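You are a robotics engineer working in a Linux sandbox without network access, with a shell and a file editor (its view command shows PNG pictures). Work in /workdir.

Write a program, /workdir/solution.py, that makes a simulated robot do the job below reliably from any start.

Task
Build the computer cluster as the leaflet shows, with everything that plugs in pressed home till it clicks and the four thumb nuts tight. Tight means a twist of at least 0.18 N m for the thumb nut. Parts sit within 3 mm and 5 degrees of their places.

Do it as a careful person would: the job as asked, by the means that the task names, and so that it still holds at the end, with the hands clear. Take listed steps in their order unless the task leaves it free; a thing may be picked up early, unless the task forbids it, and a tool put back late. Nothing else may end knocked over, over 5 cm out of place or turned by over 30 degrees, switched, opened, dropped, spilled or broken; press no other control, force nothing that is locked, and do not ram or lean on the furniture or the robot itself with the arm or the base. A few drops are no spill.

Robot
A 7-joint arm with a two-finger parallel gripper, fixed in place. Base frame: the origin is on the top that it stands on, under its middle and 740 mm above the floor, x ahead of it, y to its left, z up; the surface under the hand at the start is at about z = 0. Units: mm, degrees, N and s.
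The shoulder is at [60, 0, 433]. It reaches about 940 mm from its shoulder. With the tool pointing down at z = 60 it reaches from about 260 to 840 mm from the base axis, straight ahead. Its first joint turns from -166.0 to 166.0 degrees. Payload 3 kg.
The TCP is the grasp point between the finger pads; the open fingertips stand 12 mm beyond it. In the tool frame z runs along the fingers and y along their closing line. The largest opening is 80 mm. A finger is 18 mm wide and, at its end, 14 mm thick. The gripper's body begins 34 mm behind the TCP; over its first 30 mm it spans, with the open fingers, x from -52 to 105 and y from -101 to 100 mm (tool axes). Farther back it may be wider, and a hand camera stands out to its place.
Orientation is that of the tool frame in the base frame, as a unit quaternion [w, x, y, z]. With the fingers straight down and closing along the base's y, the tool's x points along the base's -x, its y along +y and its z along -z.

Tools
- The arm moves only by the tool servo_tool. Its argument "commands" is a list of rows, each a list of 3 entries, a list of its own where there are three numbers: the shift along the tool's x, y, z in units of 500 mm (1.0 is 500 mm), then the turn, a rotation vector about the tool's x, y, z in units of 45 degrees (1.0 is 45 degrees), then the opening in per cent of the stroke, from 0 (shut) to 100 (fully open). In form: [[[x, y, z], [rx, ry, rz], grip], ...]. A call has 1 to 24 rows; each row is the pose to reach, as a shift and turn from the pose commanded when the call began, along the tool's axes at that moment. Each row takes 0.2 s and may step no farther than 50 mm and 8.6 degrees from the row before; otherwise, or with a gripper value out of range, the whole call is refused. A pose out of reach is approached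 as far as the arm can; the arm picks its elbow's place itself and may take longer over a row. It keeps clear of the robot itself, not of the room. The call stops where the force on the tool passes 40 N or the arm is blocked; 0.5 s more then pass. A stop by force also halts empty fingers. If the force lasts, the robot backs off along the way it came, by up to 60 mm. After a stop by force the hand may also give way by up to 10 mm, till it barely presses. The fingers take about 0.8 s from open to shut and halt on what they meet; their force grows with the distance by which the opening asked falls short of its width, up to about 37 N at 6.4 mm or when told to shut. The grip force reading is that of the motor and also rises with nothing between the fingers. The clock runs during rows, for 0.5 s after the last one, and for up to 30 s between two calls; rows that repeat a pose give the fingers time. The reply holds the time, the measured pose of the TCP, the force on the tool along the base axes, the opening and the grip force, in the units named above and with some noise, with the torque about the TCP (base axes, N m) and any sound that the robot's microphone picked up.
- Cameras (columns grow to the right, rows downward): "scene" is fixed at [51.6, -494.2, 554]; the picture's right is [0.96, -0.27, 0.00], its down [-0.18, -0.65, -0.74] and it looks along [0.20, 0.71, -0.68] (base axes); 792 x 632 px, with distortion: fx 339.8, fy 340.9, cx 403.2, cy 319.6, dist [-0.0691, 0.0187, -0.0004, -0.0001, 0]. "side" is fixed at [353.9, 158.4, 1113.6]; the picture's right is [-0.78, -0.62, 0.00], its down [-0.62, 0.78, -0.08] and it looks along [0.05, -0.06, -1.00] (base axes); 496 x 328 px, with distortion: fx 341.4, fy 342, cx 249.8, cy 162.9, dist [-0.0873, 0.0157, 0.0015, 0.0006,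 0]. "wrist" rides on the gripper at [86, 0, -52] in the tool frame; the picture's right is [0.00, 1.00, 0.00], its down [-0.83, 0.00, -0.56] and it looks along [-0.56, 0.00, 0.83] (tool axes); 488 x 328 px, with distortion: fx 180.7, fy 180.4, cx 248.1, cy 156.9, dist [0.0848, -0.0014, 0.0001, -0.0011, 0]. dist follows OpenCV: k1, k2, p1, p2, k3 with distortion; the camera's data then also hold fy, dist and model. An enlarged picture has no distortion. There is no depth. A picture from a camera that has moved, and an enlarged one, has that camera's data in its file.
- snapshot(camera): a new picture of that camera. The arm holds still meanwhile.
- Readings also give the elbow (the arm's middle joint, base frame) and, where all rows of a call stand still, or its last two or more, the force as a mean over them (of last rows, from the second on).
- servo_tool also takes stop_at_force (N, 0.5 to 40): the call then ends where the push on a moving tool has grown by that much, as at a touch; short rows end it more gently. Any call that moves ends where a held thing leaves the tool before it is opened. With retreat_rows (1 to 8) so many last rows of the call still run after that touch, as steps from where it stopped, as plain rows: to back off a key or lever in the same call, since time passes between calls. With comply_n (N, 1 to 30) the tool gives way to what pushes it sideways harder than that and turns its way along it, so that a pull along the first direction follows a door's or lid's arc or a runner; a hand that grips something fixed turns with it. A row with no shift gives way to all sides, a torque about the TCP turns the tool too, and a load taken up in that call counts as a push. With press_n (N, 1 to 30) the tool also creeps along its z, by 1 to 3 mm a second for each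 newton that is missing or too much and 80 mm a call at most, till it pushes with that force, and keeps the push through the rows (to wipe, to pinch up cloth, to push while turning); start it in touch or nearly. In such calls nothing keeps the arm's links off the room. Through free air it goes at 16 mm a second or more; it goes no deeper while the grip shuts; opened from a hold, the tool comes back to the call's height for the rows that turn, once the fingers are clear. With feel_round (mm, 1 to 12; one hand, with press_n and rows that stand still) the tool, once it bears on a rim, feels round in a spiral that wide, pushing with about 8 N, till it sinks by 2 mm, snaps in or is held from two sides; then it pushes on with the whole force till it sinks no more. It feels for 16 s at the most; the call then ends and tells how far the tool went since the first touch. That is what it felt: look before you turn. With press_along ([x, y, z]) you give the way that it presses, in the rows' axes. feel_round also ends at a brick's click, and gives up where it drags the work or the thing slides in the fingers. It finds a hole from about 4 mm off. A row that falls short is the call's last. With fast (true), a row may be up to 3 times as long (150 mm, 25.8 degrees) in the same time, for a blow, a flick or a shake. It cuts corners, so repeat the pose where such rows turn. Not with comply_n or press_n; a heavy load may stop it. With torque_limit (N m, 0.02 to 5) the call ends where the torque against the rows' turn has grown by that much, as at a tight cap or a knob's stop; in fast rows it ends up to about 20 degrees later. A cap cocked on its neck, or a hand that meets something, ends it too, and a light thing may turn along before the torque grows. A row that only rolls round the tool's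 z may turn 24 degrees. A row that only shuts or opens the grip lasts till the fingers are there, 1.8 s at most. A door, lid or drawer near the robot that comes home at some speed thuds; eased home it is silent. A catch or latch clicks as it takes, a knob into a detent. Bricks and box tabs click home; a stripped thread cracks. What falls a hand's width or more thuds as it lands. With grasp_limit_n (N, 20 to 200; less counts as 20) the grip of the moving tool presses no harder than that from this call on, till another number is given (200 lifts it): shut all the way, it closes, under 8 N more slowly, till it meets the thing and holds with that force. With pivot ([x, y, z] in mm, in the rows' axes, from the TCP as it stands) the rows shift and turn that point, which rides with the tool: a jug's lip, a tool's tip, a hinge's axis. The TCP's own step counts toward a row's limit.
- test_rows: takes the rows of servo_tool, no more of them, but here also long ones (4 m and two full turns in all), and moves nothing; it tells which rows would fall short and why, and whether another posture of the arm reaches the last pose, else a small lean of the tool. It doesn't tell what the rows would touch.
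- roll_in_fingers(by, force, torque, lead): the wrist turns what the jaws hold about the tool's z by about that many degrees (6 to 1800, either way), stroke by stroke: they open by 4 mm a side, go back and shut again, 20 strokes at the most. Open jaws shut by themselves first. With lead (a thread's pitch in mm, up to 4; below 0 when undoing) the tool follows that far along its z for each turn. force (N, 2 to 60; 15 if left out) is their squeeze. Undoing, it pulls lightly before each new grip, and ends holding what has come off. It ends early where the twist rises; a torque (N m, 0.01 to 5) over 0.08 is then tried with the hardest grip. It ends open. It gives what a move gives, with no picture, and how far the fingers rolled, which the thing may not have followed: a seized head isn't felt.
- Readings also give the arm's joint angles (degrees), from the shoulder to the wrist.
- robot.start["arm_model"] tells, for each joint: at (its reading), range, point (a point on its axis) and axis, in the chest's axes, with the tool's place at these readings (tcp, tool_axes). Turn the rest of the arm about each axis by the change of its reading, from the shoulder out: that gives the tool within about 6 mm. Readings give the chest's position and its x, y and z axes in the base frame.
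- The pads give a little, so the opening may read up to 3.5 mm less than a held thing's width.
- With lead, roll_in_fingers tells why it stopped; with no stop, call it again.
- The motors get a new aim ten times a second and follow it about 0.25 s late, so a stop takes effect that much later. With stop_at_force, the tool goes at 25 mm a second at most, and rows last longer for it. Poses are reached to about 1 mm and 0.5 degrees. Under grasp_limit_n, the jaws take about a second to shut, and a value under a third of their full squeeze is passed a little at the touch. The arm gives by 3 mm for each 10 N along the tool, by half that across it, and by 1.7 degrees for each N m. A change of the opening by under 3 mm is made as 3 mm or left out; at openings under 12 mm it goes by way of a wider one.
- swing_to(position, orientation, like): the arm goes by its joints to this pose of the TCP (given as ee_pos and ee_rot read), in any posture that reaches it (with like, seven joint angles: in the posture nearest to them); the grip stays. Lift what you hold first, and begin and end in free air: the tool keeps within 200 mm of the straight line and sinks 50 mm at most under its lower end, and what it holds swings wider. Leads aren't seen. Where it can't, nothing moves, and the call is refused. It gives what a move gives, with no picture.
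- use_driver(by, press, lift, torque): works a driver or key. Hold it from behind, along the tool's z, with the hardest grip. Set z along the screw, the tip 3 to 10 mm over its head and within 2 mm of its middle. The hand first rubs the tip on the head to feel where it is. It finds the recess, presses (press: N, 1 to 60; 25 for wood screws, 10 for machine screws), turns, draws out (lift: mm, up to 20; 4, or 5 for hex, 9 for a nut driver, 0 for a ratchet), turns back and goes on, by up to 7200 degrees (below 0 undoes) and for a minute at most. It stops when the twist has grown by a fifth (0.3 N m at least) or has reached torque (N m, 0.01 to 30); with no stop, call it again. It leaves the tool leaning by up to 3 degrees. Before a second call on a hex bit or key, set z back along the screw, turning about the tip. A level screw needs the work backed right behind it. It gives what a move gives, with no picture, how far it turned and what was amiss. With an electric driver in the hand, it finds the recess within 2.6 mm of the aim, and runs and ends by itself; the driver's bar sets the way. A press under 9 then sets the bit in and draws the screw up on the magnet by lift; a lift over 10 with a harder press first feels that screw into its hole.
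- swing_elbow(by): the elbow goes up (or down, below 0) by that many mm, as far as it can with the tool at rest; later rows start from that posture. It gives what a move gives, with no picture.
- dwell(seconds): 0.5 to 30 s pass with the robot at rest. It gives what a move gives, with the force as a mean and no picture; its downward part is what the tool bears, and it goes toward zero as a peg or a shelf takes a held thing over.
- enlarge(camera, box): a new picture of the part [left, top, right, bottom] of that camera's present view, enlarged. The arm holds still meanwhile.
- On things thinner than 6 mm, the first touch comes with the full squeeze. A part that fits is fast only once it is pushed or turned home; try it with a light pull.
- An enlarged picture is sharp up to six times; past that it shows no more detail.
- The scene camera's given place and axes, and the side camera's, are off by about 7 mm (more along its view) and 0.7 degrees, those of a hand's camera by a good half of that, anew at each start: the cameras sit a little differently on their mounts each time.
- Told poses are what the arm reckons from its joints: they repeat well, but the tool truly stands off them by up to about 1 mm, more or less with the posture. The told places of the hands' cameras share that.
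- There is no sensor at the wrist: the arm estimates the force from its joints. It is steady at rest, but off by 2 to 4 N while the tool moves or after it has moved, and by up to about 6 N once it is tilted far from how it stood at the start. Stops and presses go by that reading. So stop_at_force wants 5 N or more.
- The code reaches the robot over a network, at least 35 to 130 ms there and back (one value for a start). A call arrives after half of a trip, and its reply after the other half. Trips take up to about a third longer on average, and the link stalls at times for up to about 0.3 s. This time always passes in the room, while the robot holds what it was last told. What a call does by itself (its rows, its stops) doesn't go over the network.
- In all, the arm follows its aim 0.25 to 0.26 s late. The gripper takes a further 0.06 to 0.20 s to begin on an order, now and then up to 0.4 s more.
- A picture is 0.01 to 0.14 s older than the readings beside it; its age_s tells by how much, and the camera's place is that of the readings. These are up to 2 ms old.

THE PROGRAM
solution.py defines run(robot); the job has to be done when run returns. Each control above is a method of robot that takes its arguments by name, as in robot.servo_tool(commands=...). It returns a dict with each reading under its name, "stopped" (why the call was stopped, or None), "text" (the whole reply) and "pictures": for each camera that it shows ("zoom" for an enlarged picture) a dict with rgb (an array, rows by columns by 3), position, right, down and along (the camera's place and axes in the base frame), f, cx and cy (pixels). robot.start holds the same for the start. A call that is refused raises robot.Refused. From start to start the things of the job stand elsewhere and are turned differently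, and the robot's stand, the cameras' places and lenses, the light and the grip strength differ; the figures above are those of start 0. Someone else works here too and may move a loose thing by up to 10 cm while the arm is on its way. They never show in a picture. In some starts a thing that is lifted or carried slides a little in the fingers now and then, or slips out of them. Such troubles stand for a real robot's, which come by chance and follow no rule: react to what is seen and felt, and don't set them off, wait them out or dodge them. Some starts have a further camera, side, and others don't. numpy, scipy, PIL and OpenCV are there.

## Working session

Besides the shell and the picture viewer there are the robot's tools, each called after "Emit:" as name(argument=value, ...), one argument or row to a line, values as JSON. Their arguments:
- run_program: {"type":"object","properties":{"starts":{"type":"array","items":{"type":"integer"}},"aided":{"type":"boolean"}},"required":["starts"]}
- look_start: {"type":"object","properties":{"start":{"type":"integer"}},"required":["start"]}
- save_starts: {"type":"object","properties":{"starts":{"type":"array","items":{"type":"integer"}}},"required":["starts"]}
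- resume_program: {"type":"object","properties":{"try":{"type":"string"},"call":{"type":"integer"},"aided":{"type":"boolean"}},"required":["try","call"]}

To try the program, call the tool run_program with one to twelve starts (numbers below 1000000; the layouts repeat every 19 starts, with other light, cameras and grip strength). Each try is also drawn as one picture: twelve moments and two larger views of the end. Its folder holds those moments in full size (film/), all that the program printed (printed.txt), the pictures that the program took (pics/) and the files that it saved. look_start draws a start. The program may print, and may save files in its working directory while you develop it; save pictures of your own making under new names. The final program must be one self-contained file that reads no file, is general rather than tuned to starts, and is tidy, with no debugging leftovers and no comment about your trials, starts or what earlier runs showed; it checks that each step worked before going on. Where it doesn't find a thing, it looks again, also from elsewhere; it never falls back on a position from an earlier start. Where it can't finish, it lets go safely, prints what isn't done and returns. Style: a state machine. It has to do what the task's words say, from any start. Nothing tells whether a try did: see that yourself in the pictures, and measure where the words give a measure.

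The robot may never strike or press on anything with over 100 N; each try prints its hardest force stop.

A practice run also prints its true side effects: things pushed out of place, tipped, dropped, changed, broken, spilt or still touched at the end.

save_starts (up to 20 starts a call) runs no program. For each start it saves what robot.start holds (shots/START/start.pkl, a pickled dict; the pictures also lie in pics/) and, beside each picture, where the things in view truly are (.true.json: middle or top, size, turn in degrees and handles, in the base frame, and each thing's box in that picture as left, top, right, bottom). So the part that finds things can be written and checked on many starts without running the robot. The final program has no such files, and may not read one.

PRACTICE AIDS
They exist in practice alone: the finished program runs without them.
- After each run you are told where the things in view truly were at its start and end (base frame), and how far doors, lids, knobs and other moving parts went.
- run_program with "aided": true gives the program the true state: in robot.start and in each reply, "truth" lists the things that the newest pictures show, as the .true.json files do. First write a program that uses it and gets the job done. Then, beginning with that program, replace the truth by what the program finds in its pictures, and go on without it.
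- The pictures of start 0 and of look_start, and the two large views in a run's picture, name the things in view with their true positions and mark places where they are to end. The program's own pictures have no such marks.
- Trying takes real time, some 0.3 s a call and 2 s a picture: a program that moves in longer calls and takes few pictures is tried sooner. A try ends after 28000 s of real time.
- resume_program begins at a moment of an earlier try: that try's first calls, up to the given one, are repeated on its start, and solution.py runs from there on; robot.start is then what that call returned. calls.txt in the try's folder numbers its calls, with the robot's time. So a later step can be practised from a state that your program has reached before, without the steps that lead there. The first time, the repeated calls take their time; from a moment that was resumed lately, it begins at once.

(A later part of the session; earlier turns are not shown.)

```bash
cd /workdir/dev; cat p2_vision.py p3_search.py
```

```text
# ----------------------------------------------------------------------------- pictures

# hue, saturation and brightness against the table's, each from and to
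COLOURS = {
    "red": ((-14, 11), (0.35, 9), (0.08, 9)), "orange": ((14, 31), (0.33, 9), (0.35, 9)),
    "brass": ((32, 66), (0.26, 0.72), (0.3, 9)), "yellow": ((42, 62), (0.48, 9), (0.1, 9)),
    "green": ((130, 172), (0.2, 9), (0.12, 9)), "blue": ((210, 238), (0.36, 9), (0.1, 9)),
    "purple": ((256, 297), (0.28, 9), (0.1, 9)), "black": (None, (-1, 9), (-1, 0.3)),
    "dark": (None, (-1, 0.36), (-1, 0.56)), "steel": ((190, 260), (0.04, 0.3), (0.4, 1.2)),
    "pale": (None, (-1, 0.22), (0.45, 9)),
}
LOOKS_LIKE = {"yellow": ("brass",), "brass": ("yellow", "orange"), "grille": ("black", "print"), "dark": ("black",),
              "black": ("print",)}


def within(value, bounds, soft):
    return np.clip(np.minimum(value - bounds[0], bounds[1] - value) / soft + 0.5, 0, 1)


class View:
    """An enlarged picture of the wrist camera, with the hand as it stood."""

    def __init__(self, picture, mount, tool, opening):
        self.rgb, self.f = picture["rgb"], picture["f"]
        self.centre = np.array([picture["cx"], picture["cy"]]) - 0.5
        self.size = np.array(self.rgb.shape[1::-1])
        axes = np.array([picture[k] for k in ("right", "down", "along")]).T
        self.told = pose(picture["position"], Rotation.from_matrix(axes).as_matrix())
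        self.tool, self.opening, self.hand = tool, opening, hand_at(round(opening, 1))
        self.aim(mount)
        self.white, self.known, self.hidden, self.maps = None, [], None, {}

    def aim(self, mount):
        """Takes account of how the camera truly sits on its mount."""
        self.camera = self.told @ mount
        self.eye, self.axes = self.camera[:3, 3], self.camera[:3, :3]

    def prepare(self, white, hidden):
        """Sets the table's colour, and the test for which places the room's fixtures hide."""
        self.white, self.hidden, self.maps = white, hidden, {}

    def discount(self, known):
        """Sets the things whose colours are not to count for any other."""
        self.known, self.maps = known, {key: found for key, found in self.maps.items() if key[0] in ("edges", "clear") and key[1]}

    def project(self, points):
        c = (points - self.eye) @ self.axes
        return c[..., :2] / np.maximum(c[..., 2:], 1) * self.f + self.centre

    def inside(self, pixels, margin=2):
        return ((pixels >= margin) & (pixels <= self.size - 1 - margin)).all(-1)

    def shows(self, point, radius):
        return self.inside(self.project(point), -radius * self.scale(point))

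    def ground(self, pixels, z):
        """Where the rays through these pixels meet the level z."""
        ray = np.insert((pixels - self.centre) / self.f, 2, 1, axis=-1) @ self.axes.T
        return self.eye + ray * ((z - self.eye[2]) / np.minimum(ray[..., 2:], -1e-3))

    def scale(self, point):
        """Pixels to the mm at a point."""
        return self.f / max((point - self.eye) @ self.axes[:, 2], 20)

    def outline(self, shapes, grow):
        """A mask of convex shapes, each given by its corners."""
        mask = np.zeros(self.rgb.shape[:2], np.uint8)
        for corners in shapes:
            if ((corners - self.eye) @ self.axes[:, 2]).min() > 10:
                cv2.fillConvexPoly(mask, cv2.convexHull(self.project(corners).round().astype(np.int32)), 1)
        return cv2.dilate(mask, np.ones((2 * int(grow) + 1,) * 2, np.uint8))

    def layer(self, name, level=0):
        """A map of the picture, halved level times: its tone, its edges' directions, what is in the clear, or a colour."""
        if (name, level) not in self.maps:
            if name == "tone":
                found = cv2.GaussianBlur(np.log(self.reduced(level) + 40), (0, 0), 0.7 if level == 0 else 0.3)
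            elif name == "edges":
                found = self.edge_layer(level) * self.layer("clear", level)[..., None]
            elif name == "due":
                found = 0.5 + 0.5 * self.layer("clear", level)
            elif level > 1:
                found = cv2.pyrDown(self.layer(name, level - 1))
            elif name == "clear":
                found = self.clear_layer(level)
            else:
                found = self.colour_layer(name, level) * self.layer("clear", level)
            self.maps[name, level] = found
        return self.maps[name, level]

    def reduced(self, level):
        rgb = self.rgb
        for _ in range(level):
            rgb = cv2.pyrDown(rgb)
        return np.float32(rgb)

    def clear_layer(self, level):
        rows, columns = (spread(0, end, 10) for end in self.size[::-1])
        hidden = self.hidden(self.ground(lattice(rows, columns)[:, ::-1], 10), self.eye).reshape(len(rows), -1)
        hidden = cv2.resize(np.float32(cv2.dilate(np.uint8(hidden), None)), tuple(self.size))
        fingers = [carry(self.tool, finger.corners) for finger in self.hand.fingers]
        return ((1 - hidden) * (1 - self.outline(fingers, 2 + self.scale(self.tool[:3, 3]))))[::level + 1, ::level + 1].copy()

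    def edge_layer(self, level):
        tone = self.layer("tone", level)
        del self.maps["tone", level]
        x, y = (cv2.Sobel(tone, -1, *order, scale=1 / 8) for order in ((1, 0), (0, 1)))
        even, odd = (cv2.transform(product, np.ones((1, 3))) for product in (x * x - y * y, 2 * x * y))
        strength = cv2.magnitude(even, odd) + (0.025 * 1.3 ** level) ** 2
        return cv2.GaussianBlur(cv2.merge([even / strength, odd / strength]), (0, 0), 0.8)

    def colour_layer(self, name, level):
        if name == "grille":
            return np.maximum(self.layer("black", level), self.layer("print", level))
        scale = self.scale(self.ground(self.size / 2, 10))
        shapes = [carry(thing.at, solid.corners) for thing in self.known if self.shows(thing.middle, thing.model.radius)
                  for solid in thing.model.solids
                  if solid.colour == name or name in LOOKS_LIKE.get(solid.colour, ()) and solid.half[2] > 1.5]
        free = 1 - self.outline(shapes, 1 + scale)[::level + 1, ::level + 1] if shapes else 1
        rgb = self.reduced(0 if name == "print" else level)
        balanced = cv2.transform(rgb, np.c_[np.diag(1 / self.white), 2 / self.white])
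        hue, saturation, brightness = cv2.split(cv2.cvtColor(balanced, cv2.COLOR_RGB2HSV))
        if name == "print":
            paper = cv2.morphologyEx(brightness, cv2.MORPH_CLOSE, np.ones((2 * int(scale + 1) + 1,) * 2, np.uint8))
            ink = within(1 - brightness / paper, (0.14, 9), 0.1) * (paper > 0.5) * (saturation < 0.25)
            ink = cv2.GaussianBlur(cv2.pyrDown(ink) if level else ink, (0, 0), 2 * scale / (level + 1))
            return within(ink, (0.17, 9), 0.2) * free
        hues, saturations, brightnesses = COLOURS[name]
        found = within(saturation, saturations, 0.4 * saturations[0] if hues else 0.1) * within(brightness, brightnesses, 0.1)
        return found * free * (within(hue - 360 * np.float32(hue > 330), hues, 5) if hues else 1)


def table_colour(views):
    pixels = np.vstack([view.rgb[::8, ::8].reshape(-1, 3) for view in views]).astype(float)
    brightness = pixels.sum(1)
    lo, hi = np.percentile(brightness, [55, 85])
    return np.median(pixels[(brightness >= lo) & (brightness <= hi)], axis=0)


def sample(image, pixels):
    return cv2.remap(image, pixels.astype(np.float32), None, cv2.INTER_LINEAR, borderMode=cv2.BORDER_REPLICATE)


class Edges:
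    """A model's edges in one view, each with the steps in tone that cross its normal."""

    def __init__(self, model, at, view, reach, covers):
        points, tangents, seen, lifted = model.edges_from(carry(inverse(at), view.eye))
        points, lifted = carry(at, points), carry(at, lifted)
        seen &= view.inside(view.project(points), 3)
        for cover, place in [(view.hand, view.tool), *((other.model, other.at) for other in covers)]:
            back = inverse(place)
            seen[seen] = ~cover.hides(carry(back, lifted[seen]), carry(back, view.eye))
        self.view, self.index, self.count = view, np.flatnonzero(seen), int(seen.sum())
        self.local = carry(inverse(at), points[seen])
        if not self.count:
            return
        self.pixels = view.project(points[seen])
        along = unit(view.project(points[seen] + tangents[seen] @ at[:3, :3].T) - self.pixels)
        self.normals = along[:, ::-1] * [-1, 1]
        span = int(np.ceil(reach)) + 2
        line = self.pixels[:, None] + np.arange(-span, span + 1)[:, None] * self.normals[:, None]
        profile = sum(sample(view.layer("tone"), line + s * along[:, None]) for s in (-2, 0, 2)) / 3
        step = np.linalg.norm(profile[:, 2:] - profile[:, :-2], axis=2) / 2
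        before, here, after = step[:, :-2], step[:, 1:-1], step[:, 2:]
        bend = np.minimum(before - 2 * here + after, -1e-6)
        self.offsets = np.arange(2 - span, span - 1) + np.clip((before - after) / (2 * bend), -0.5, 0.5)
        self.strength = np.where((here >= before) & (here > after), here ** 2 / (here ** 2 + 0.02 ** 2), 0)
        self.strength *= (here / step.max(1, keepdims=True).clip(1e-6)) ** 0.3

    def misses(self, at, width):
        """For each point the way to the likeliest step (pixels), and how much that step counts."""
        now = ((self.view.project(carry(at, self.local)) - self.pixels) * self.normals).sum(1)
        way = self.offsets - now[:, None]
        worth = self.strength * np.exp(-0.5 * (way / width) ** 2)
        best = np.arange(self.count), worth.argmax(1)
        return way[best], worth[best]

    def slopes(self, at, frame):
        """How the points move along their normals with a small twist in the given frame."""
        view, points = self.view, carry(at, self.local)
        c = (points - view.eye) @ view.axes
        push = np.c_[self.normals, -(self.normals * c[:, :2]).sum(1) / c[:, 2]] * (view.f / c[:, 2:])
        push = push @ view.axes.T @ frame[:3, :3]
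        return np.c_[push, np.cross(carry(inverse(frame), points), push) * np.radians(1)]


FREE = (30, 30, 30, 30, 30, 30)
LEVEL = (30, 30, 0.02, 0.01, 0.01, 30)


def fit(model, at, views, doubt=FREE, reach=3.0, covers=(), frame=None):
    """Moves a model till its edges lie on the pictures' edges.

    doubt holds how far the pose may be off along and about the axes of frame (the model's own if not given),
    reach how many mm the edges are looked for; covers are things that may hide some. Gives the pose and the share of the edges that were met.
    """
    hinge = shift(*model.middle) if frame is None else inverse(at) @ frame
    start, stiffness, support = at @ hinge, 1 / np.square(doubt), 0.0
    for part in (1.0, 0.45, 0.2):
        widths = [max(reach * part * view.scale(at[:3, 3]), 1.6) / 2 for view in views]
        found = [(Edges(model, at, view, 2.5 * width, covers), width) for view, width in zip(views, widths)]
        found = [(edges, width) for edges, width in found if edges.count > 3]
        if not found:
            return at, 0.0
        for _ in range(4):
            normal, pull = np.diag(stiffness), -stiffness * twist(inverse(start) @ at @ hinge)
            for edges, width in found:
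                way, worth = edges.misses(at, width)
                slopes = edges.slopes(at, at @ hinge)
                weighted = slopes.T * (worth / width ** 2 * min(1, 40 / edges.count))
                normal, pull = normal + weighted @ slopes, pull + weighted @ way
            at = at @ hinge @ untwist(np.linalg.solve(normal, pull)) @ inverse(hinge)
        support = np.concatenate([edges.misses(at, 1.0)[1] for edges, _ in found]).mean()
    return at, float(support)


def likeness(model, poses, views, grain, samples=60):
    """How well the model, in each of many like poses, explains the pictures; grain is the mm that don't matter.

    With fewer than ten samples only the colours count.
    """
    outline, due = np.zeros((2, len(poses)))
    met, weights = np.zeros((2, len(model.colours), len(poses)))
    middles = carry(poses, [model.middle])[:, 0]
    for view in views:
        rows = np.flatnonzero(view.inside(view.project(middles), -model.radius * view.scale(view.ground(view.size / 2, 10))))
        if not len(rows):
            continue
        middle = middles[rows].mean(0)
        level = int(np.clip(np.round(np.log2(grain * view.scale(middle) / 1.6)), 0, 5))
        sight = unit(view.eye - middle) @ poses[rows[0], :3, :3]
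        rims, ends, patches = model.look_from(tuple(np.round(sight * 4)), samples)
        lens = np.array([[view.f, 0, view.centre[0]], [0, view.f, view.centre[1]], [0, 0, 2 ** level]]) @ inverse(view.camera)[:3]
        lens = np.float32(lens @ poses[rows]).transpose(1, 0, 2).reshape(-1, 4)

        def project(points):
            x, y, z = (lens @ points).reshape(3, len(rows), -1)
            z = 1 / np.maximum(z, 1)
            return x * z, y * z

        def read(name, x, y):
            return cv2.remap(view.layer(name, level), x, y, cv2.INTER_LINEAR)

        x, y = project(rims)
        share = read("due", x, y).mean(1)
        due[rows] += share
        for name, points, weight in patches:
            met[model.colours.index(name), rows] += weight * read(name, *project(points)).mean(1)
            weights[model.colours.index(name), rows] += weight * share
        if samples >= 10:
            found = read("edges", x, y)
            x, y = np.subtract(project(ends), (x, y))
            outline[rows] += ((found[..., 0] * (y * y - x * x) - found[..., 1] * (2 * x * y)) / (x * x + y * y + 1e-6)).mean(1)
    shares = np.clip(met / (weights + 1e-3), 0, 1)
    colour = np.exp((weights * np.log(shares + 0.05)).sum(0) / (weights.sum(0) + 1e-3)) - 0.05
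    colour = colour.clip(0) * np.minimum(weights.sum(0) / 0.9, 1)
    return np.sqrt(colour * outline.clip(0) / np.maximum(due, 0.9)) if samples >= 10 else colour


def polish(model, at, views, scatter, grain, cost=lambda poses: 0, axes=AXES):
    """Improves a pose by rounds of random trials; scatter holds the mm and degrees of the first, in the given axes."""
    random, scatter = np.random.default_rng(0), np.array(scatter, float)
    for _ in range(6):
        trials = random.normal(size=(160, 6)) * scatter * np.minimum(np.arange(160), 1)[:, None]
        poses = nudged(at, model.middle, trials, axes)
        scores = likeness(model, poses, views, grain) - cost(poses)
        best = trials[np.argsort(-scores)[:14]]
        at = nudged(at, model.middle, best[:6].mean(0, keepdims=True), axes)[0]
        scatter, grain = 0.35 * scatter + 0.65 * best.std(0), grain * 0.85
    return at


def nudged(at, middle, twists, axes):
    """Many poses: at, shifted along some axes and turned about them through its point middle."""
    poses = np.tile(at, (len(twists), 1, 1))
    poses[:, :3, :3] = Rotation.from_rotvec(twists[:, 3:] @ axes.T, degrees=True).as_matrix() @ at[:3, :3]
    poses[:, :3, 3] = carry(at, middle) + twists[:, :3] @ axes.T - poses[:, :3, :3] @ middle
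    return poses


# ----------------------------------------------------------------------------- finding things

PLUGS = (*CARD_COLOURS, "drive", "power", "fuse")
UPRIGHT, ON_BACK = np.eye(4), turn(EY, -90)
RESTS = {**{kind: [ON_BACK, turn(EY, 90), turn(EX, 90), turn(EX, -90), turn(EX, 180), UPRIGHT] for kind in PLUGS},
         "spacer": [UPRIGHT, turn(EX, 90)], "nut": [UPRIGHT, turn(EX, 180), turn(EX, 90)], "leaflet": [turn(EX, 57)]}
FURNITURE = ("board", "leaflet", "deck", "base", "card tray", "power tray")
FIXTURES = ("stand", "leaflet", "base", "card tray", "power tray")
FAINT, SURE = 0.3, 0.62


def rests_of(kind):
    return RESTS.get(kind, [UPRIGHT])


class Thing:
    """One thing on the table, where it is believed to be."""

    def __init__(self, kind, at, score=1.0):
        self.kind, self.model, self.at, self.score = kind, MODELS[kind], at, score
        self.site, self.doubt, self.moves = None, 3.0, 0

    @property
    def loose(self):
        """Whether it is a part that is not built in yet."""
        return self.kind not in FIXTURES and (self.site is None or self.site.use == "holder")

    @property
    def root(self):
        """The thing on the table that carries it."""
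        return self.site.host.root if self.site else self

    @property
    def middle(self):
        return carry(self.at, self.model.middle)

    @property
    def corners(self):
        return carry(self.at, self.model.corners)

    def distance(self, points):
        return self.model.distance(carry(inverse(self.at), points))


def resting(model, axes, places):
    """Poses of a model, turned so, with its middle over these places and its lowest point at their height."""
    poses = np.tile(axes, (len(places), 1, 1))
    poses[:, :3, 3] = places - np.r_[carry(axes, model.middle)[:2], lowest(axes, model.shell)]
    return poses


def headings(kind, rest, grain):
    """The ways that a thing may be turned on the table, in steps that move its rim by about two grains."""
    if kind in ("spacer", "nut") and abs(rest[2, 2]) > 0.9:
        return [rest]
    full = 180 if kind in ("base", "deck", "spacer") else 360
    return [turn(EZ, yaw) @ rest for yaw in spread(0, full, np.degrees(2 * grain / MODELS[kind].radius))]


def grain_of(kind):
    return float(np.clip(MODELS[kind].radius / 9, 2.2, 12))


def tried(kind, rests, places, views, grain, samples):
    """A pose for each rest, heading and place, and how well each explains the pictures."""
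    model = MODELS[kind]
    poses = [resting(model, axes, places) for rest in rests for axes in headings(kind, rest, grain)]
    return np.array(poses), np.array([likeness(model, like, views, grain, samples) for like in poses])


def peaks(marks, scores, gap, count):
    """The best few of some points or poses, of which no two have all their marks within gap."""
    left, found = np.argsort(-scores)[:min(3000, (scores > 0).sum())], []
    while len(found) < count and len(left):
        found.append(left[0])
        left = left[np.linalg.norm(marks[left] - marks[left[0]], axis=-1).max(-1) > gap]
    return found


def sightings(kind, rests, places, views, count):
    """The places where something most like this kind of thing shows; places gives places at a step."""
    grain = grain_of(kind)
    places = places(2.6 * grain)
    scores = np.max([likeness(MODELS[kind], resting(MODELS[kind], axes, places), views, 3 * grain, 8)
                     for rest in rests for axes in headings(kind, rest, 5 * grain)], axis=0)
    places = places[np.argsort(-scores)[:min(600, (scores > 0.2 * scores.max()).sum())]]
    places = (places[:, None] + 0.65 * grain * lattice([-1, 1], [-1, 1], [0])).reshape(-1, 3)
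    if not len(places):
        return places
    scores = tried(kind, rests, places, views, 1.3 * grain, 30)[1].max(0)
    return places[peaks(places[:, None], scores, 0.6 * MODELS[kind].radius + 6, count)]


def oddness(kind, poses):
    """How unlikely poses are for a thing at rest: sunk into the table, high up, tilted or turned over."""
    foot = lowest(poses, MODELS[kind].shell[::3])
    leans = np.degrees(np.arccos((poses[:, 2, :3] @ np.array([rest[2, :3] for rest in rests_of(kind)]).T).clip(-1, 1)))
    return 0.02 * np.maximum(-foot - 1, 0) + 0.001 * (np.abs(foot) + leans.min(1) + leans[:, 0].clip(0, 70))


def judged(kind, at, views, others):
    """A thing at the pose near this one that fits the edges, with a score for how well it explains the pictures."""
    model, near = MODELS[kind], [other for other in others if other.distance(carry(at, MODELS[kind].middle)) < 60]
    doubt = (30, 30, 0.3, 0.1, 0.1, 30) if kind in FURNITURE else (30, 30, 30, 8, 8, 30)
    covers = [other for other in near if other.kind not in FURNITURE]
    at, support = fit(model, at, views, doubt, 0.5 * grain_of(kind) + 1, covers, shift(*carry(at, model.middle)))
    sunk = max([0] + [-other.distance(carry(at, model.shell[::3])).min() - 2.5 for other in near])
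    colour = likeness(model, at[None], views, 0.4 * grain_of(kind), 90)[0]
    return Thing(kind, at, np.sqrt(colour * support) - oddness(kind, at[None])[0] - 0.02 * sunk)


def recognise(kind, rests, place, views, others):
    """The thing of this kind, in or near one of these rests, that best explains what shows round a place."""
    model, grain, small = MODELS[kind], grain_of(kind), kind not in FURNITURE
    views = [view for view in views if view.shows(place, 1.2 * model.radius)]
    places = place * [1, 1, 0] + lattice(*[np.arange(-2, 3) * grain] * 2, [0, 7, 14, 21] if small else [0])
    scatter = (grain, grain, 4, 9, 9, 7) if small else (grain / 2, grain / 2, 0.01, 0.01, 0.01, 400 / model.radius)
    poses, scores = tried(kind, rests, places, views, grain, 40)
    poses, scores, found = poses.reshape(-1, 4, 4), scores.ravel(), [Thing(kind, shift(*(place - model.middle)), 0.0)]
    for k in peaks(carry(poses, model.corners[::7]), scores, 3.5 * grain, 4):
        if scores[k] > max(0.8 * scores.max(), 0.1):
            at = polish(model, poses[k], views, scatter, 0.7 * grain, lambda trials: oddness(kind, trials))
            found.append(judged(kind, at, views, others))
    return best_of(found)


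def levelled(thing):
    """The thing's pose, laid flat on the table if it nearly lies so."""
    up = max((rest[2, :3] for rest in rests_of(thing.kind)), key=lambda up: up @ thing.at[2, :3])
    lean = Rotation.align_vectors([EZ], [thing.at[:3, :3] @ up])[0]
    at = pose(axes=lean.as_matrix() @ thing.at[:3, :3])
    at = moved(at, thing.middle - carry(at, thing.model.middle))
    foot = lowest(at, thing.model.corners)
    return moved(at, -foot / 2 * EZ) if np.degrees(lean.magnitude()) < 5 and abs(foot + 0.3) < 0.9 else thing.at


def best_of(things):
    return max(things, key=lambda thing: thing.score)


def reconsidered(thing, views, others):
    """The thing, or one of its kind in another rest where that explains the pictures better."""
    rests = rests_of(thing.kind)
    if thing.score > SURE or len(rests) == 1:
        return thing
    return best_of([thing, recognise(thing.kind, rests, thing.middle, views, others)])


def hunt(wanted, rests, places, views, others):
    """The likeliest things of some kinds that look alike; wanted tells how many of each, rests how many rests to try."""
    total, found = sum(wanted.values()), []
    sites = np.vstack([sightings(kind, rests_of(kind)[:rests], places, views, 2 * count + 1) for kind, count in wanted.items()])
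    for k in peaks(sites[:, None], np.arange(len(sites), 0, -1), 12, len(sites)):
        if sum(thing.score > SURE for thing in found) < total:
            new = best_of([recognise(kind, rests_of(kind)[:rests], sites[k], views, others) for kind in wanted])
            twins = [thing for thing in found if np.linalg.norm(thing.middle - new.middle) < 0.6 * new.model.radius]
            found = [thing for thing in found if thing not in twins] + [best_of([new, *twins])]
    found = [reconsidered(thing, views, others) for thing in sorted(found, key=lambda thing: -thing.score)[:total + 1]]
    found.sort(key=lambda thing: -thing.score)
    log('hunt', [(t.kind, t.middle.round().tolist(), round(float(t.score), 2)) for t in found])
    return [thing for kind, count in wanted.items() for thing in [t for t in found if t.kind == kind and t.score > FAINT][:count]]
```

```bash
cd /workdir/dev; cat p4_body.py p5_room.py
```

```text
# ----------------------------------------------------------------------------- the robot's body

class Hull:
    """A convex piece of the hand."""

    def __init__(self, corners):
        self.corners = np.array(corners, float)
        planes = np.unique(ConvexHull(self.corners).equations.round(4), axis=0)
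        self.normals, self.offsets = planes[:, :3].T, planes[:, 3]

    def distance(self, points):
        return (self.normals.T @ points.reshape(-1, 3).T + self.offsets[:, None]).max(0).reshape(points.shape[:-1])

    def hides(self, points, eye, margin):
        start = points @ self.normals + self.offsets - margin
        fall = start - (eye @ self.normals + self.offsets - margin)
        cross = start / np.where(np.abs(fall) < 1e-6, 1e-6, fall)
        return np.where(fall > 0, cross, 0).max(-1).clip(0) < np.where(fall > 0, 1, cross).min(-1).clip(None, 1)


def prism(outline, half_width):
    """A piece of the hand from its outline in the tool's x and z."""
    return Hull([(x, y, z) for x, z in outline for y in (-half_width, half_width)])


FINGERTIP, PALM, STROKE = 12.0, -34.0, 80.0
HOME = np.array([0, -20, 0, 135, 0, 65, 0.0])
HAND_BODY = [prism([(-18, -33), (18, -33), (-25, -44), (25, -44), (-33, -104), (33, -104)], 103),
             prism([(-54, -44), (-20, -44), (-54, -104), (-20, -104)], 19),
             prism([(72, -59), (94, -46), (113, -70), (92, -85)], 17),
             prism([(20, -68), (20, -90), (90, -62), (90, -85)], 17)]


class Hand:
    """The hand in the tool's frame, at one opening."""

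    def __init__(self, opening):
        outline = [(9, 0, FINGERTIP), (9, 13.5, FINGERTIP), (9, 13.5, -5.5), (10.5, 0, PALM), (10.5, 25, -23), (10.5, 25, PALM)]
        self.fingers = [Hull([(end * x, side * (opening / 2 + y), z) for x, y, z in outline for end in (-1, 1)])
                        for side in (-1, 1)]
        self.pieces = self.fingers + HAND_BODY
        self.corners = np.vstack([piece.corners for piece in self.pieces])

    def distance(self, points):
        return np.min([piece.distance(points) for piece in self.pieces], axis=0)

    def hides(self, points, eye, margin=0.8):
        return np.any([piece.hides(points, eye, margin) for piece in self.fingers + HAND_BODY[:1]], axis=0)


@lru_cache(maxsize=None)
def hand_at(opening):
    return Hand(opening)


class Chain:
    """The arm's kinematics. Its methods take many postures at once."""

    # link, joint whose point it is measured from with the arm stretched, offset, radius
    BALLS = [(0, 1, (-15, 0, -300), 100), (0, 1, (0, 0, -190), 72), (0, 1, (0, 0, -100), 82), (0, 1, (0, 0, 0), 110),
             (2, 3, (0, -45, 0), 66), (2, 3, (0, 45, 0), 66), (3, 3, (-82, 0, 90), 64), (4, 4, (0, 0, -200), 60),
             (4, 4, (0, 65, -110), 55), (4, 4, (0, 70, 0), 64), (5, 4, (0, 0, 0), 57), (5, 4, (-88, 0, -10), 55),
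             (6, 4, (-88, 0, 70), 50), (6, 4, (-40, 0, 80), 42)]
    TRUNK = 4

    def __init__(self, start):
        model = start["arm_model"]
        chest = pose(start["chest position"], np.array(start["chest axes"]).T)
        self.lo, self.hi = np.array(model["range"]).T
        self.points, self.axes = carry(chest, model["point"]), unit(np.array(model["axis"]) @ chest[:3, :3].T)
        back = self.links(-np.array([model["at"]]))[0]
        self.points = np.array([carry(t, point) for t, point in zip(back, self.points)])
        self.axes = np.einsum("jab,jb->ja", back[:, :3, :3], self.axes)
        self.tip = back[-1] @ chest @ pose(model["tcp"], Rotation.from_matrix(np.array(model["tool_axes"]).T).as_matrix())
        self.shoulder = self.points[1]
        self.ball_links = [link for link, *_ in self.BALLS]
        self.ball_places = np.array([np.r_[self.points[joint] + offset, 1] for _, joint, offset, _ in self.BALLS])
        self.radii = np.array([radius for *_, radius in self.BALLS], float)
        self.trunk = self.ball_places[:self.TRUNK, :3]

    def links(self, q):
        cross = np.cross(AXES, self.axes[:, None])
        a = np.radians(q)[..., None, None]
        spin = AXES + np.sin(a) * cross + (1 - np.cos(a)) * (cross @ cross)
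        links = np.zeros(q.shape + (4, 4))
        links[..., :3, :3], links[..., 3, 3] = spin, 1
        links[..., :3, 3] = self.points - np.einsum("njab,jb->nja", spin, self.points)
        for k in range(1, 7):
            links[:, k] = links[:, k - 1] @ links[:, k]
        return links

    def tool(self, q):
        return self.links(np.atleast_2d(q))[:, -1].reshape(np.shape(q)[:-1] + (4, 4)) @ self.tip

    def balls(self, q):
        return np.einsum("nkab,kb->nka", self.links(q)[:, self.ball_links], self.ball_places)[..., :3]

    def margin(self, q):
        """Degrees left to the nearest stop."""
        return np.minimum(q - self.lo, self.hi - q).min(-1)

    def strain(self, q):
        """How awkward a posture is, and the slope of that."""
        low, high = np.exp((self.lo - q) / 10), np.exp((q - self.hi) / 10)
        aside = np.array([0, 0, 1, 0, 0.2, 0, 0]) / 150 ** 2
        return (low + high + aside * q ** 2).sum(-1), (high - low) / 10 + 2 * aside * q

    def solve(self, goals, q, steps, ease=0.0):
        """Moves postures to their goals, the shortest way as the servo does, or with ease away from the stops.

        Gives the postures and which of them got there.
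        """
        for step in range(steps + 1):
            links = self.links(q)
            tool = links[:, -1] @ self.tip
            swivel = Rotation.from_matrix(goals[..., :3, :3] @ tool[:, :3, :3].transpose(0, 2, 1)).as_rotvec()
            error = np.c_[goals[..., :3, 3] - tool[:, :3, 3], 300 * swivel]
            if step == steps:
                return q, np.linalg.norm(error, axis=1) < 1.5
            axes = np.einsum("njab,jb->nja", links[..., :3, :3], self.axes)
            points = np.einsum("njab,jb->nja", links[..., :3, :3], self.points) + links[..., :3, 3]
            slope = np.concatenate([np.cross(axes, tool[:, None, :3, 3] - points), 300 * axes], 2) * np.radians(1)
            drift = np.clip(-ease * self.strain(q)[1], -6, 6) * (step < steps - 4)
            gram = slope.transpose(0, 2, 1) @ slope + 0.01 * np.eye(6)
            rest = error - np.einsum("nj,nja->na", drift, slope)
            change = drift + (slope @ np.linalg.solve(gram, rest[..., None]))[..., 0]
            change *= np.minimum(1, 25 / np.abs(change).max(1, keepdims=True).clip(1e-9))
            q = np.clip(q + change, self.lo, self.hi)

    def legs(self, a, b):
        """Postures that split a swing into parts in which the tool stays near the straight line."""
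        places = self.tool(np.linspace(a, b, 9))[:, :3, 3]
        stray = np.linalg.norm(places - np.linspace(places[0], places[-1], 9), axis=1).max()
        if stray > 150 or places[:, 2].min() < min(places[0, 2], places[-1, 2]) - 30:
            return self.legs(a, (a + b) / 2) + self.legs((a + b) / 2, b)
        return [b] if np.abs(a - b).max() > 0.05 else []

    def postures(self, goals, near):
        """Several tries at a posture for each goal: an array goals x tries x 7, and which are good."""
        goals = np.array(goals)
        seeds = np.array([near] + [(0, 25, side * 40 * flip, 140, side * (20 + 120 * flip), 25 - 40 * flip, 0)
                                   for side in (-1, 1) for flip in (0, 1)], float)
        q = np.tile(seeds, (len(goals), 1, 1))
        q[:, 1:, 0] = heading((goals[:, :3, 3] - self.shoulder).T)[:, None] - 0.6 * seeds[1:, 2]
        goals, q = np.repeat(goals, len(seeds), 0), q.reshape(-1, 7)
        for _ in range(3):
            own = self.tool(q)[:, :3, :3].transpose(0, 2, 1) @ goals[:, :3, :3]
            roll = np.degrees(np.arctan2(own[:, 1, 0] - own[:, 0, 1], own[:, 0, 0] + own[:, 1, 1]))
            middle = (self.lo[6] + self.hi[6]) / 2
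            q[:, 6] = np.clip((q[:, 6] + roll - middle + 180) % 360 - 180 + middle, self.lo[6], self.hi[6])
            q, there = self.solve(goals, q, 10, ease=200)
        return q.reshape(-1, len(seeds), 7), (there & (self.margin(q) > 3)).reshape(-1, len(seeds))


# ----------------------------------------------------------------------------- room to move

FAR = 30.0
TABLE, WALL = (1250.0, 750.0), 230.0  # the leaflet stands in the table's middle, this far from the wall
DOWN = pose(axes=np.diag([-1.0, 1.0, -1.0]))


def pointing(place, yaw, tilt=0.0):
    """A pose of the tool, fingers down, whose camera looks towards yaw; tilt raises its gaze."""
    return moved(turn(EZ, yaw) @ DOWN @ turn(EY, -tilt), place)


class Room:
    """The things round the robot, and the room that they leave it."""

    def __init__(self, chain):
        self.chain, self.things = chain, [Thing("stand", UPRIGHT)]

    def of(self, *kinds):
        return [thing for thing in self.things if thing.kind in kinds]

    def but(self, *skipped):
        return [thing for thing in self.things if thing not in skipped]

    def near(self, thing, gap):
        """The other things that come within some gap of a thing."""
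        return [other for other in self.but(thing) if other.distance(carry(thing.at, thing.model.shell[::5])).min() < gap]

    def shift(self, thing, at):
        """Gives a thing a new pose; what it carries or is built into goes along."""
        change = at @ inverse(thing.at)
        for other in self.things:
            if other is thing or other.root is thing.root and not (thing.site and thing.loose):
                other.at = change @ other.at

    @property
    def table(self):
        """The table's frame: from the middle of the leaflet's lower edge, y towards the wall."""
        at = self.of("leaflet")[0].at
        return flat(*at[:2, 3], 0, heading(at[:, 0]))

    def on_table(self, points):
        return carry(inverse(self.table), points) if self.of("leaflet") else 0 * points

    def wall_gap(self, points):
        return WALL - self.on_table(points)[..., 1]

    def places(self, step, margin=0):
        """Places all over the part of the table that the arm can reach."""
        places = lattice(np.arange(-50, 1000, step), np.arange(-900, 900, step), [0.0])
        x, y, _ = self.on_table(places).T
        reach = np.linalg.norm((places - self.chain.shoulder)[:, :2], axis=1)
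        inside = np.minimum(TABLE[0] / 2 - np.abs(x), TABLE[1] / 2 - np.abs(y - WALL + TABLE[1] / 2))
        return places[(inside > margin) & (reach < 900) & (reach > 90)]

    def hand_gaps(self, tools, opening, things, far=FAR):
        """How near the hand comes in each pose to each thing that is not far; None stands for the wall and the robot."""
        hand, backs = hand_at(round(opening, 1)), inverse(tools)
        corners = carry(tools, hand.corners)
        balls = hand.distance(carry(backs, np.vstack([self.chain.trunk] + [thing.middle for thing in things]))).T
        trunk = balls[:Chain.TRUNK] - self.chain.radii[:Chain.TRUNK, None]
        gaps = {None: np.minimum(self.wall_gap(corners).min(1), trunk.min(0)).clip(None, FAR)}
        lo, hi = corners.min(1) - far, corners.max(1) + far
        for thing, distances in zip(things, balls[Chain.TRUNK:]):
            rows = distances < thing.model.radius + far
            if rows.any():
                points = carry(thing.at, thing.model.shell)
                rows &= ((points.max(0) > lo) & (points.min(0) < hi)).all(1)
            if rows.any():
                points = points[((points > lo[rows].min(0)) & (points < hi[rows].max(0))).all(1)]
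                gaps[thing] = np.full(len(tools), FAR)
                gaps[thing][rows] = np.minimum(hand.distance(carry(backs[rows], points)).min(1, initial=FAR),
                                               thing.distance(corners[rows]).min(1))
        return gaps

    def load_gaps(self, model, poses, things, far=FAR):
        """The same for a thing in the hand."""
        points = carry(poses, model.shell[::1 + len(model.shell) // 400])
        lo, hi = points.min(1) - far, points.max(1) + far
        gaps = {None: self.wall_gap(points).min(1).clip(None, FAR)}
        for thing in things:
            rows = ((thing.corners.max(0) > lo) & (thing.corners.min(0) < hi)).all(1)
            if rows.any():
                gaps[thing] = np.full(len(poses), FAR)
                gaps[thing][rows] = thing.distance(points[rows]).min(1).clip(None, FAR)
        return gaps

    def arm_gap(self, q):
        """How near the arm's links come to anything, in each posture."""
        balls, radii = self.chain.balls(q)[:, Chain.TRUNK:], self.chain.radii[Chain.TRUNK:]
        gap = np.minimum(balls[..., 2], self.wall_gap(balls))
        for thing in self.of("stand", "leaflet", "base"):
            gap = np.minimum(gap, thing.distance(balls))
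        trunk = np.linalg.norm(balls[:, 3:, None] - self.chain.trunk, axis=-1) - self.chain.radii[:Chain.TRUNK]
        gap[:, 3:] = np.minimum(gap[:, 3:], trunk.min(-1))
        return (gap - radii).min(1)

    def air(self, tools, opening, load):
        """The room all round the hand and its load (a thing and the tool's pose in its frame), in each pose."""
        things = self.but(load and load[0])
        gaps = [*self.hand_gaps(tools, opening, things).values(), lowest(tools, hand_at(round(opening, 1)).corners)]
        if load:
            model, poses = load[0].model, tools @ inverse(load[1])
            gaps += [*self.load_gaps(model, poses, things).values(), lowest(poses, model.corners)]
        return np.min(gaps, axis=0)

    def swing_is_free(self, a, b, opening, load):
        """Whether the arm can go straight by its joints from one posture to another."""
        q = np.linspace(a, b, 9)
        corners = carry(self.chain.tool(q), hand_at(STROKE).corners)
        length = np.linalg.norm(np.diff(corners, axis=0), axis=2).max(1).sum()
        q = np.linspace(a, b, 3 + int(length / 25))
        air = np.minimum(self.air(self.chain.tool(q), opening, load), self.arm_gap(q) + 10)
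        way = np.linspace(0, length, len(q))
        return (air >= np.minimum(np.minimum(air[0] + 0.1 * way, air[-1] + 0.1 * way[::-1]) - 4, 25)).all()

    def refuges(self, q):
        """This posture and others like it, ever farther out in the free air."""
        tool, axis = self.chain.tool(q), self.chain.shoulder * [1, 1, 0]
        out = (tool[:3, 3] - axis) * [1, 1, 0]
        place = axis + unit(out) * np.clip(np.linalg.norm(out), 380, 500)
        goals = [moved(tool, 70 * EZ), pose(place + 240 * EZ, tool[:3, :3]), pose(place + 380 * EZ, tool[:3, :3])]
        found = self.chain.solve(np.array(goals), np.tile(q, (3, 1)), 15)[0]
        return [q, *found, np.r_[found[-1, 0], HOME[1:]]]

    def route(self, a, b, opening, load):
        """The postures by way of which the arm gets from a to b, or None."""
        def free(i, k):
            return self.swing_is_free(stops[i], stops[k], opening, load)

        stops = [a, b]
        if free(0, 1):
            return self.chain.legs(a, b)
        stops, ways = self.refuges(a) + self.refuges(b)[::-1], [[0]]
        for way in ways:
            for k in range(len(stops) - 1, way[-1], -1):
                if all(k != known[-1] for known in ways) and free(way[-1], k):
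                    ways.append(way + [k])
                    if k == len(stops) - 1:
                        return [q for i, k in zip(ways[-1], ways[-1][1:]) for q in self.chain.legs(stops[i], stops[k])]
        return None

    def follow(self, paths, near):
        """For each path of the tool the best posture at its start from which the arm follows it, and its cost."""
        paths = np.array(paths)
        q, good = self.chain.postures(paths[:, -1], near)
        shape, q, good = good.shape, q.reshape(-1, 7), good.ravel()
        strain = self.chain.strain(q)[0]
        for k in range(paths.shape[1] - 1, -1, -1):
            q, there = self.chain.solve(np.repeat(paths[:, k], shape[1], 0), q, 4)
            good &= there & (self.chain.margin(q) > 3) & (self.arm_gap(q) > 5)
        cost = np.where(good, strain + self.chain.strain(q)[0] + np.abs(q - near).max(1) / 200, np.inf).reshape(shape)
        return q.reshape(*shape, 7)[np.arange(len(paths)), cost.argmin(1)], cost.min(1)

    def over(self, thing):
        """The loose things that lie on a thing."""
        back, found = inverse(thing.at), []
        for other in self.but(thing):
            if other.loose and thing.distance(other.middle) < other.model.radius + 20:
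                points = carry(other.at, other.model.shell)
                points = points[thing.distance(points) > 1]
                above = [thing.model.hides(carry(back, points + aside), carry(back, thing.middle - 1e5 * EZ))
                         for aside in 1.5 * lattice([-1, 1], [-1, 1], [0])]
                found += [other] * int(np.all(above, axis=0).sum() > 2)
        return found

    def hidden(self, points, eye, things=()):
        """Which points the leaflet, the stand, the robot's trunk or some more things hide from an eye."""
        sight = unit(eye - points)[:, None]
        way = self.chain.trunk - points[:, None]
        behind = (np.linalg.norm(np.cross(way, sight), axis=-1) < self.chain.radii[:Chain.TRUNK]) & ((way * sight).sum(-1) > 0)
        behind = behind.any(1)
        for thing in [*self.of("stand", "leaflet"), *things]:
            back = inverse(thing.at)
            behind |= thing.model.hides(carry(back, points), carry(back, eye))
        return behind
```

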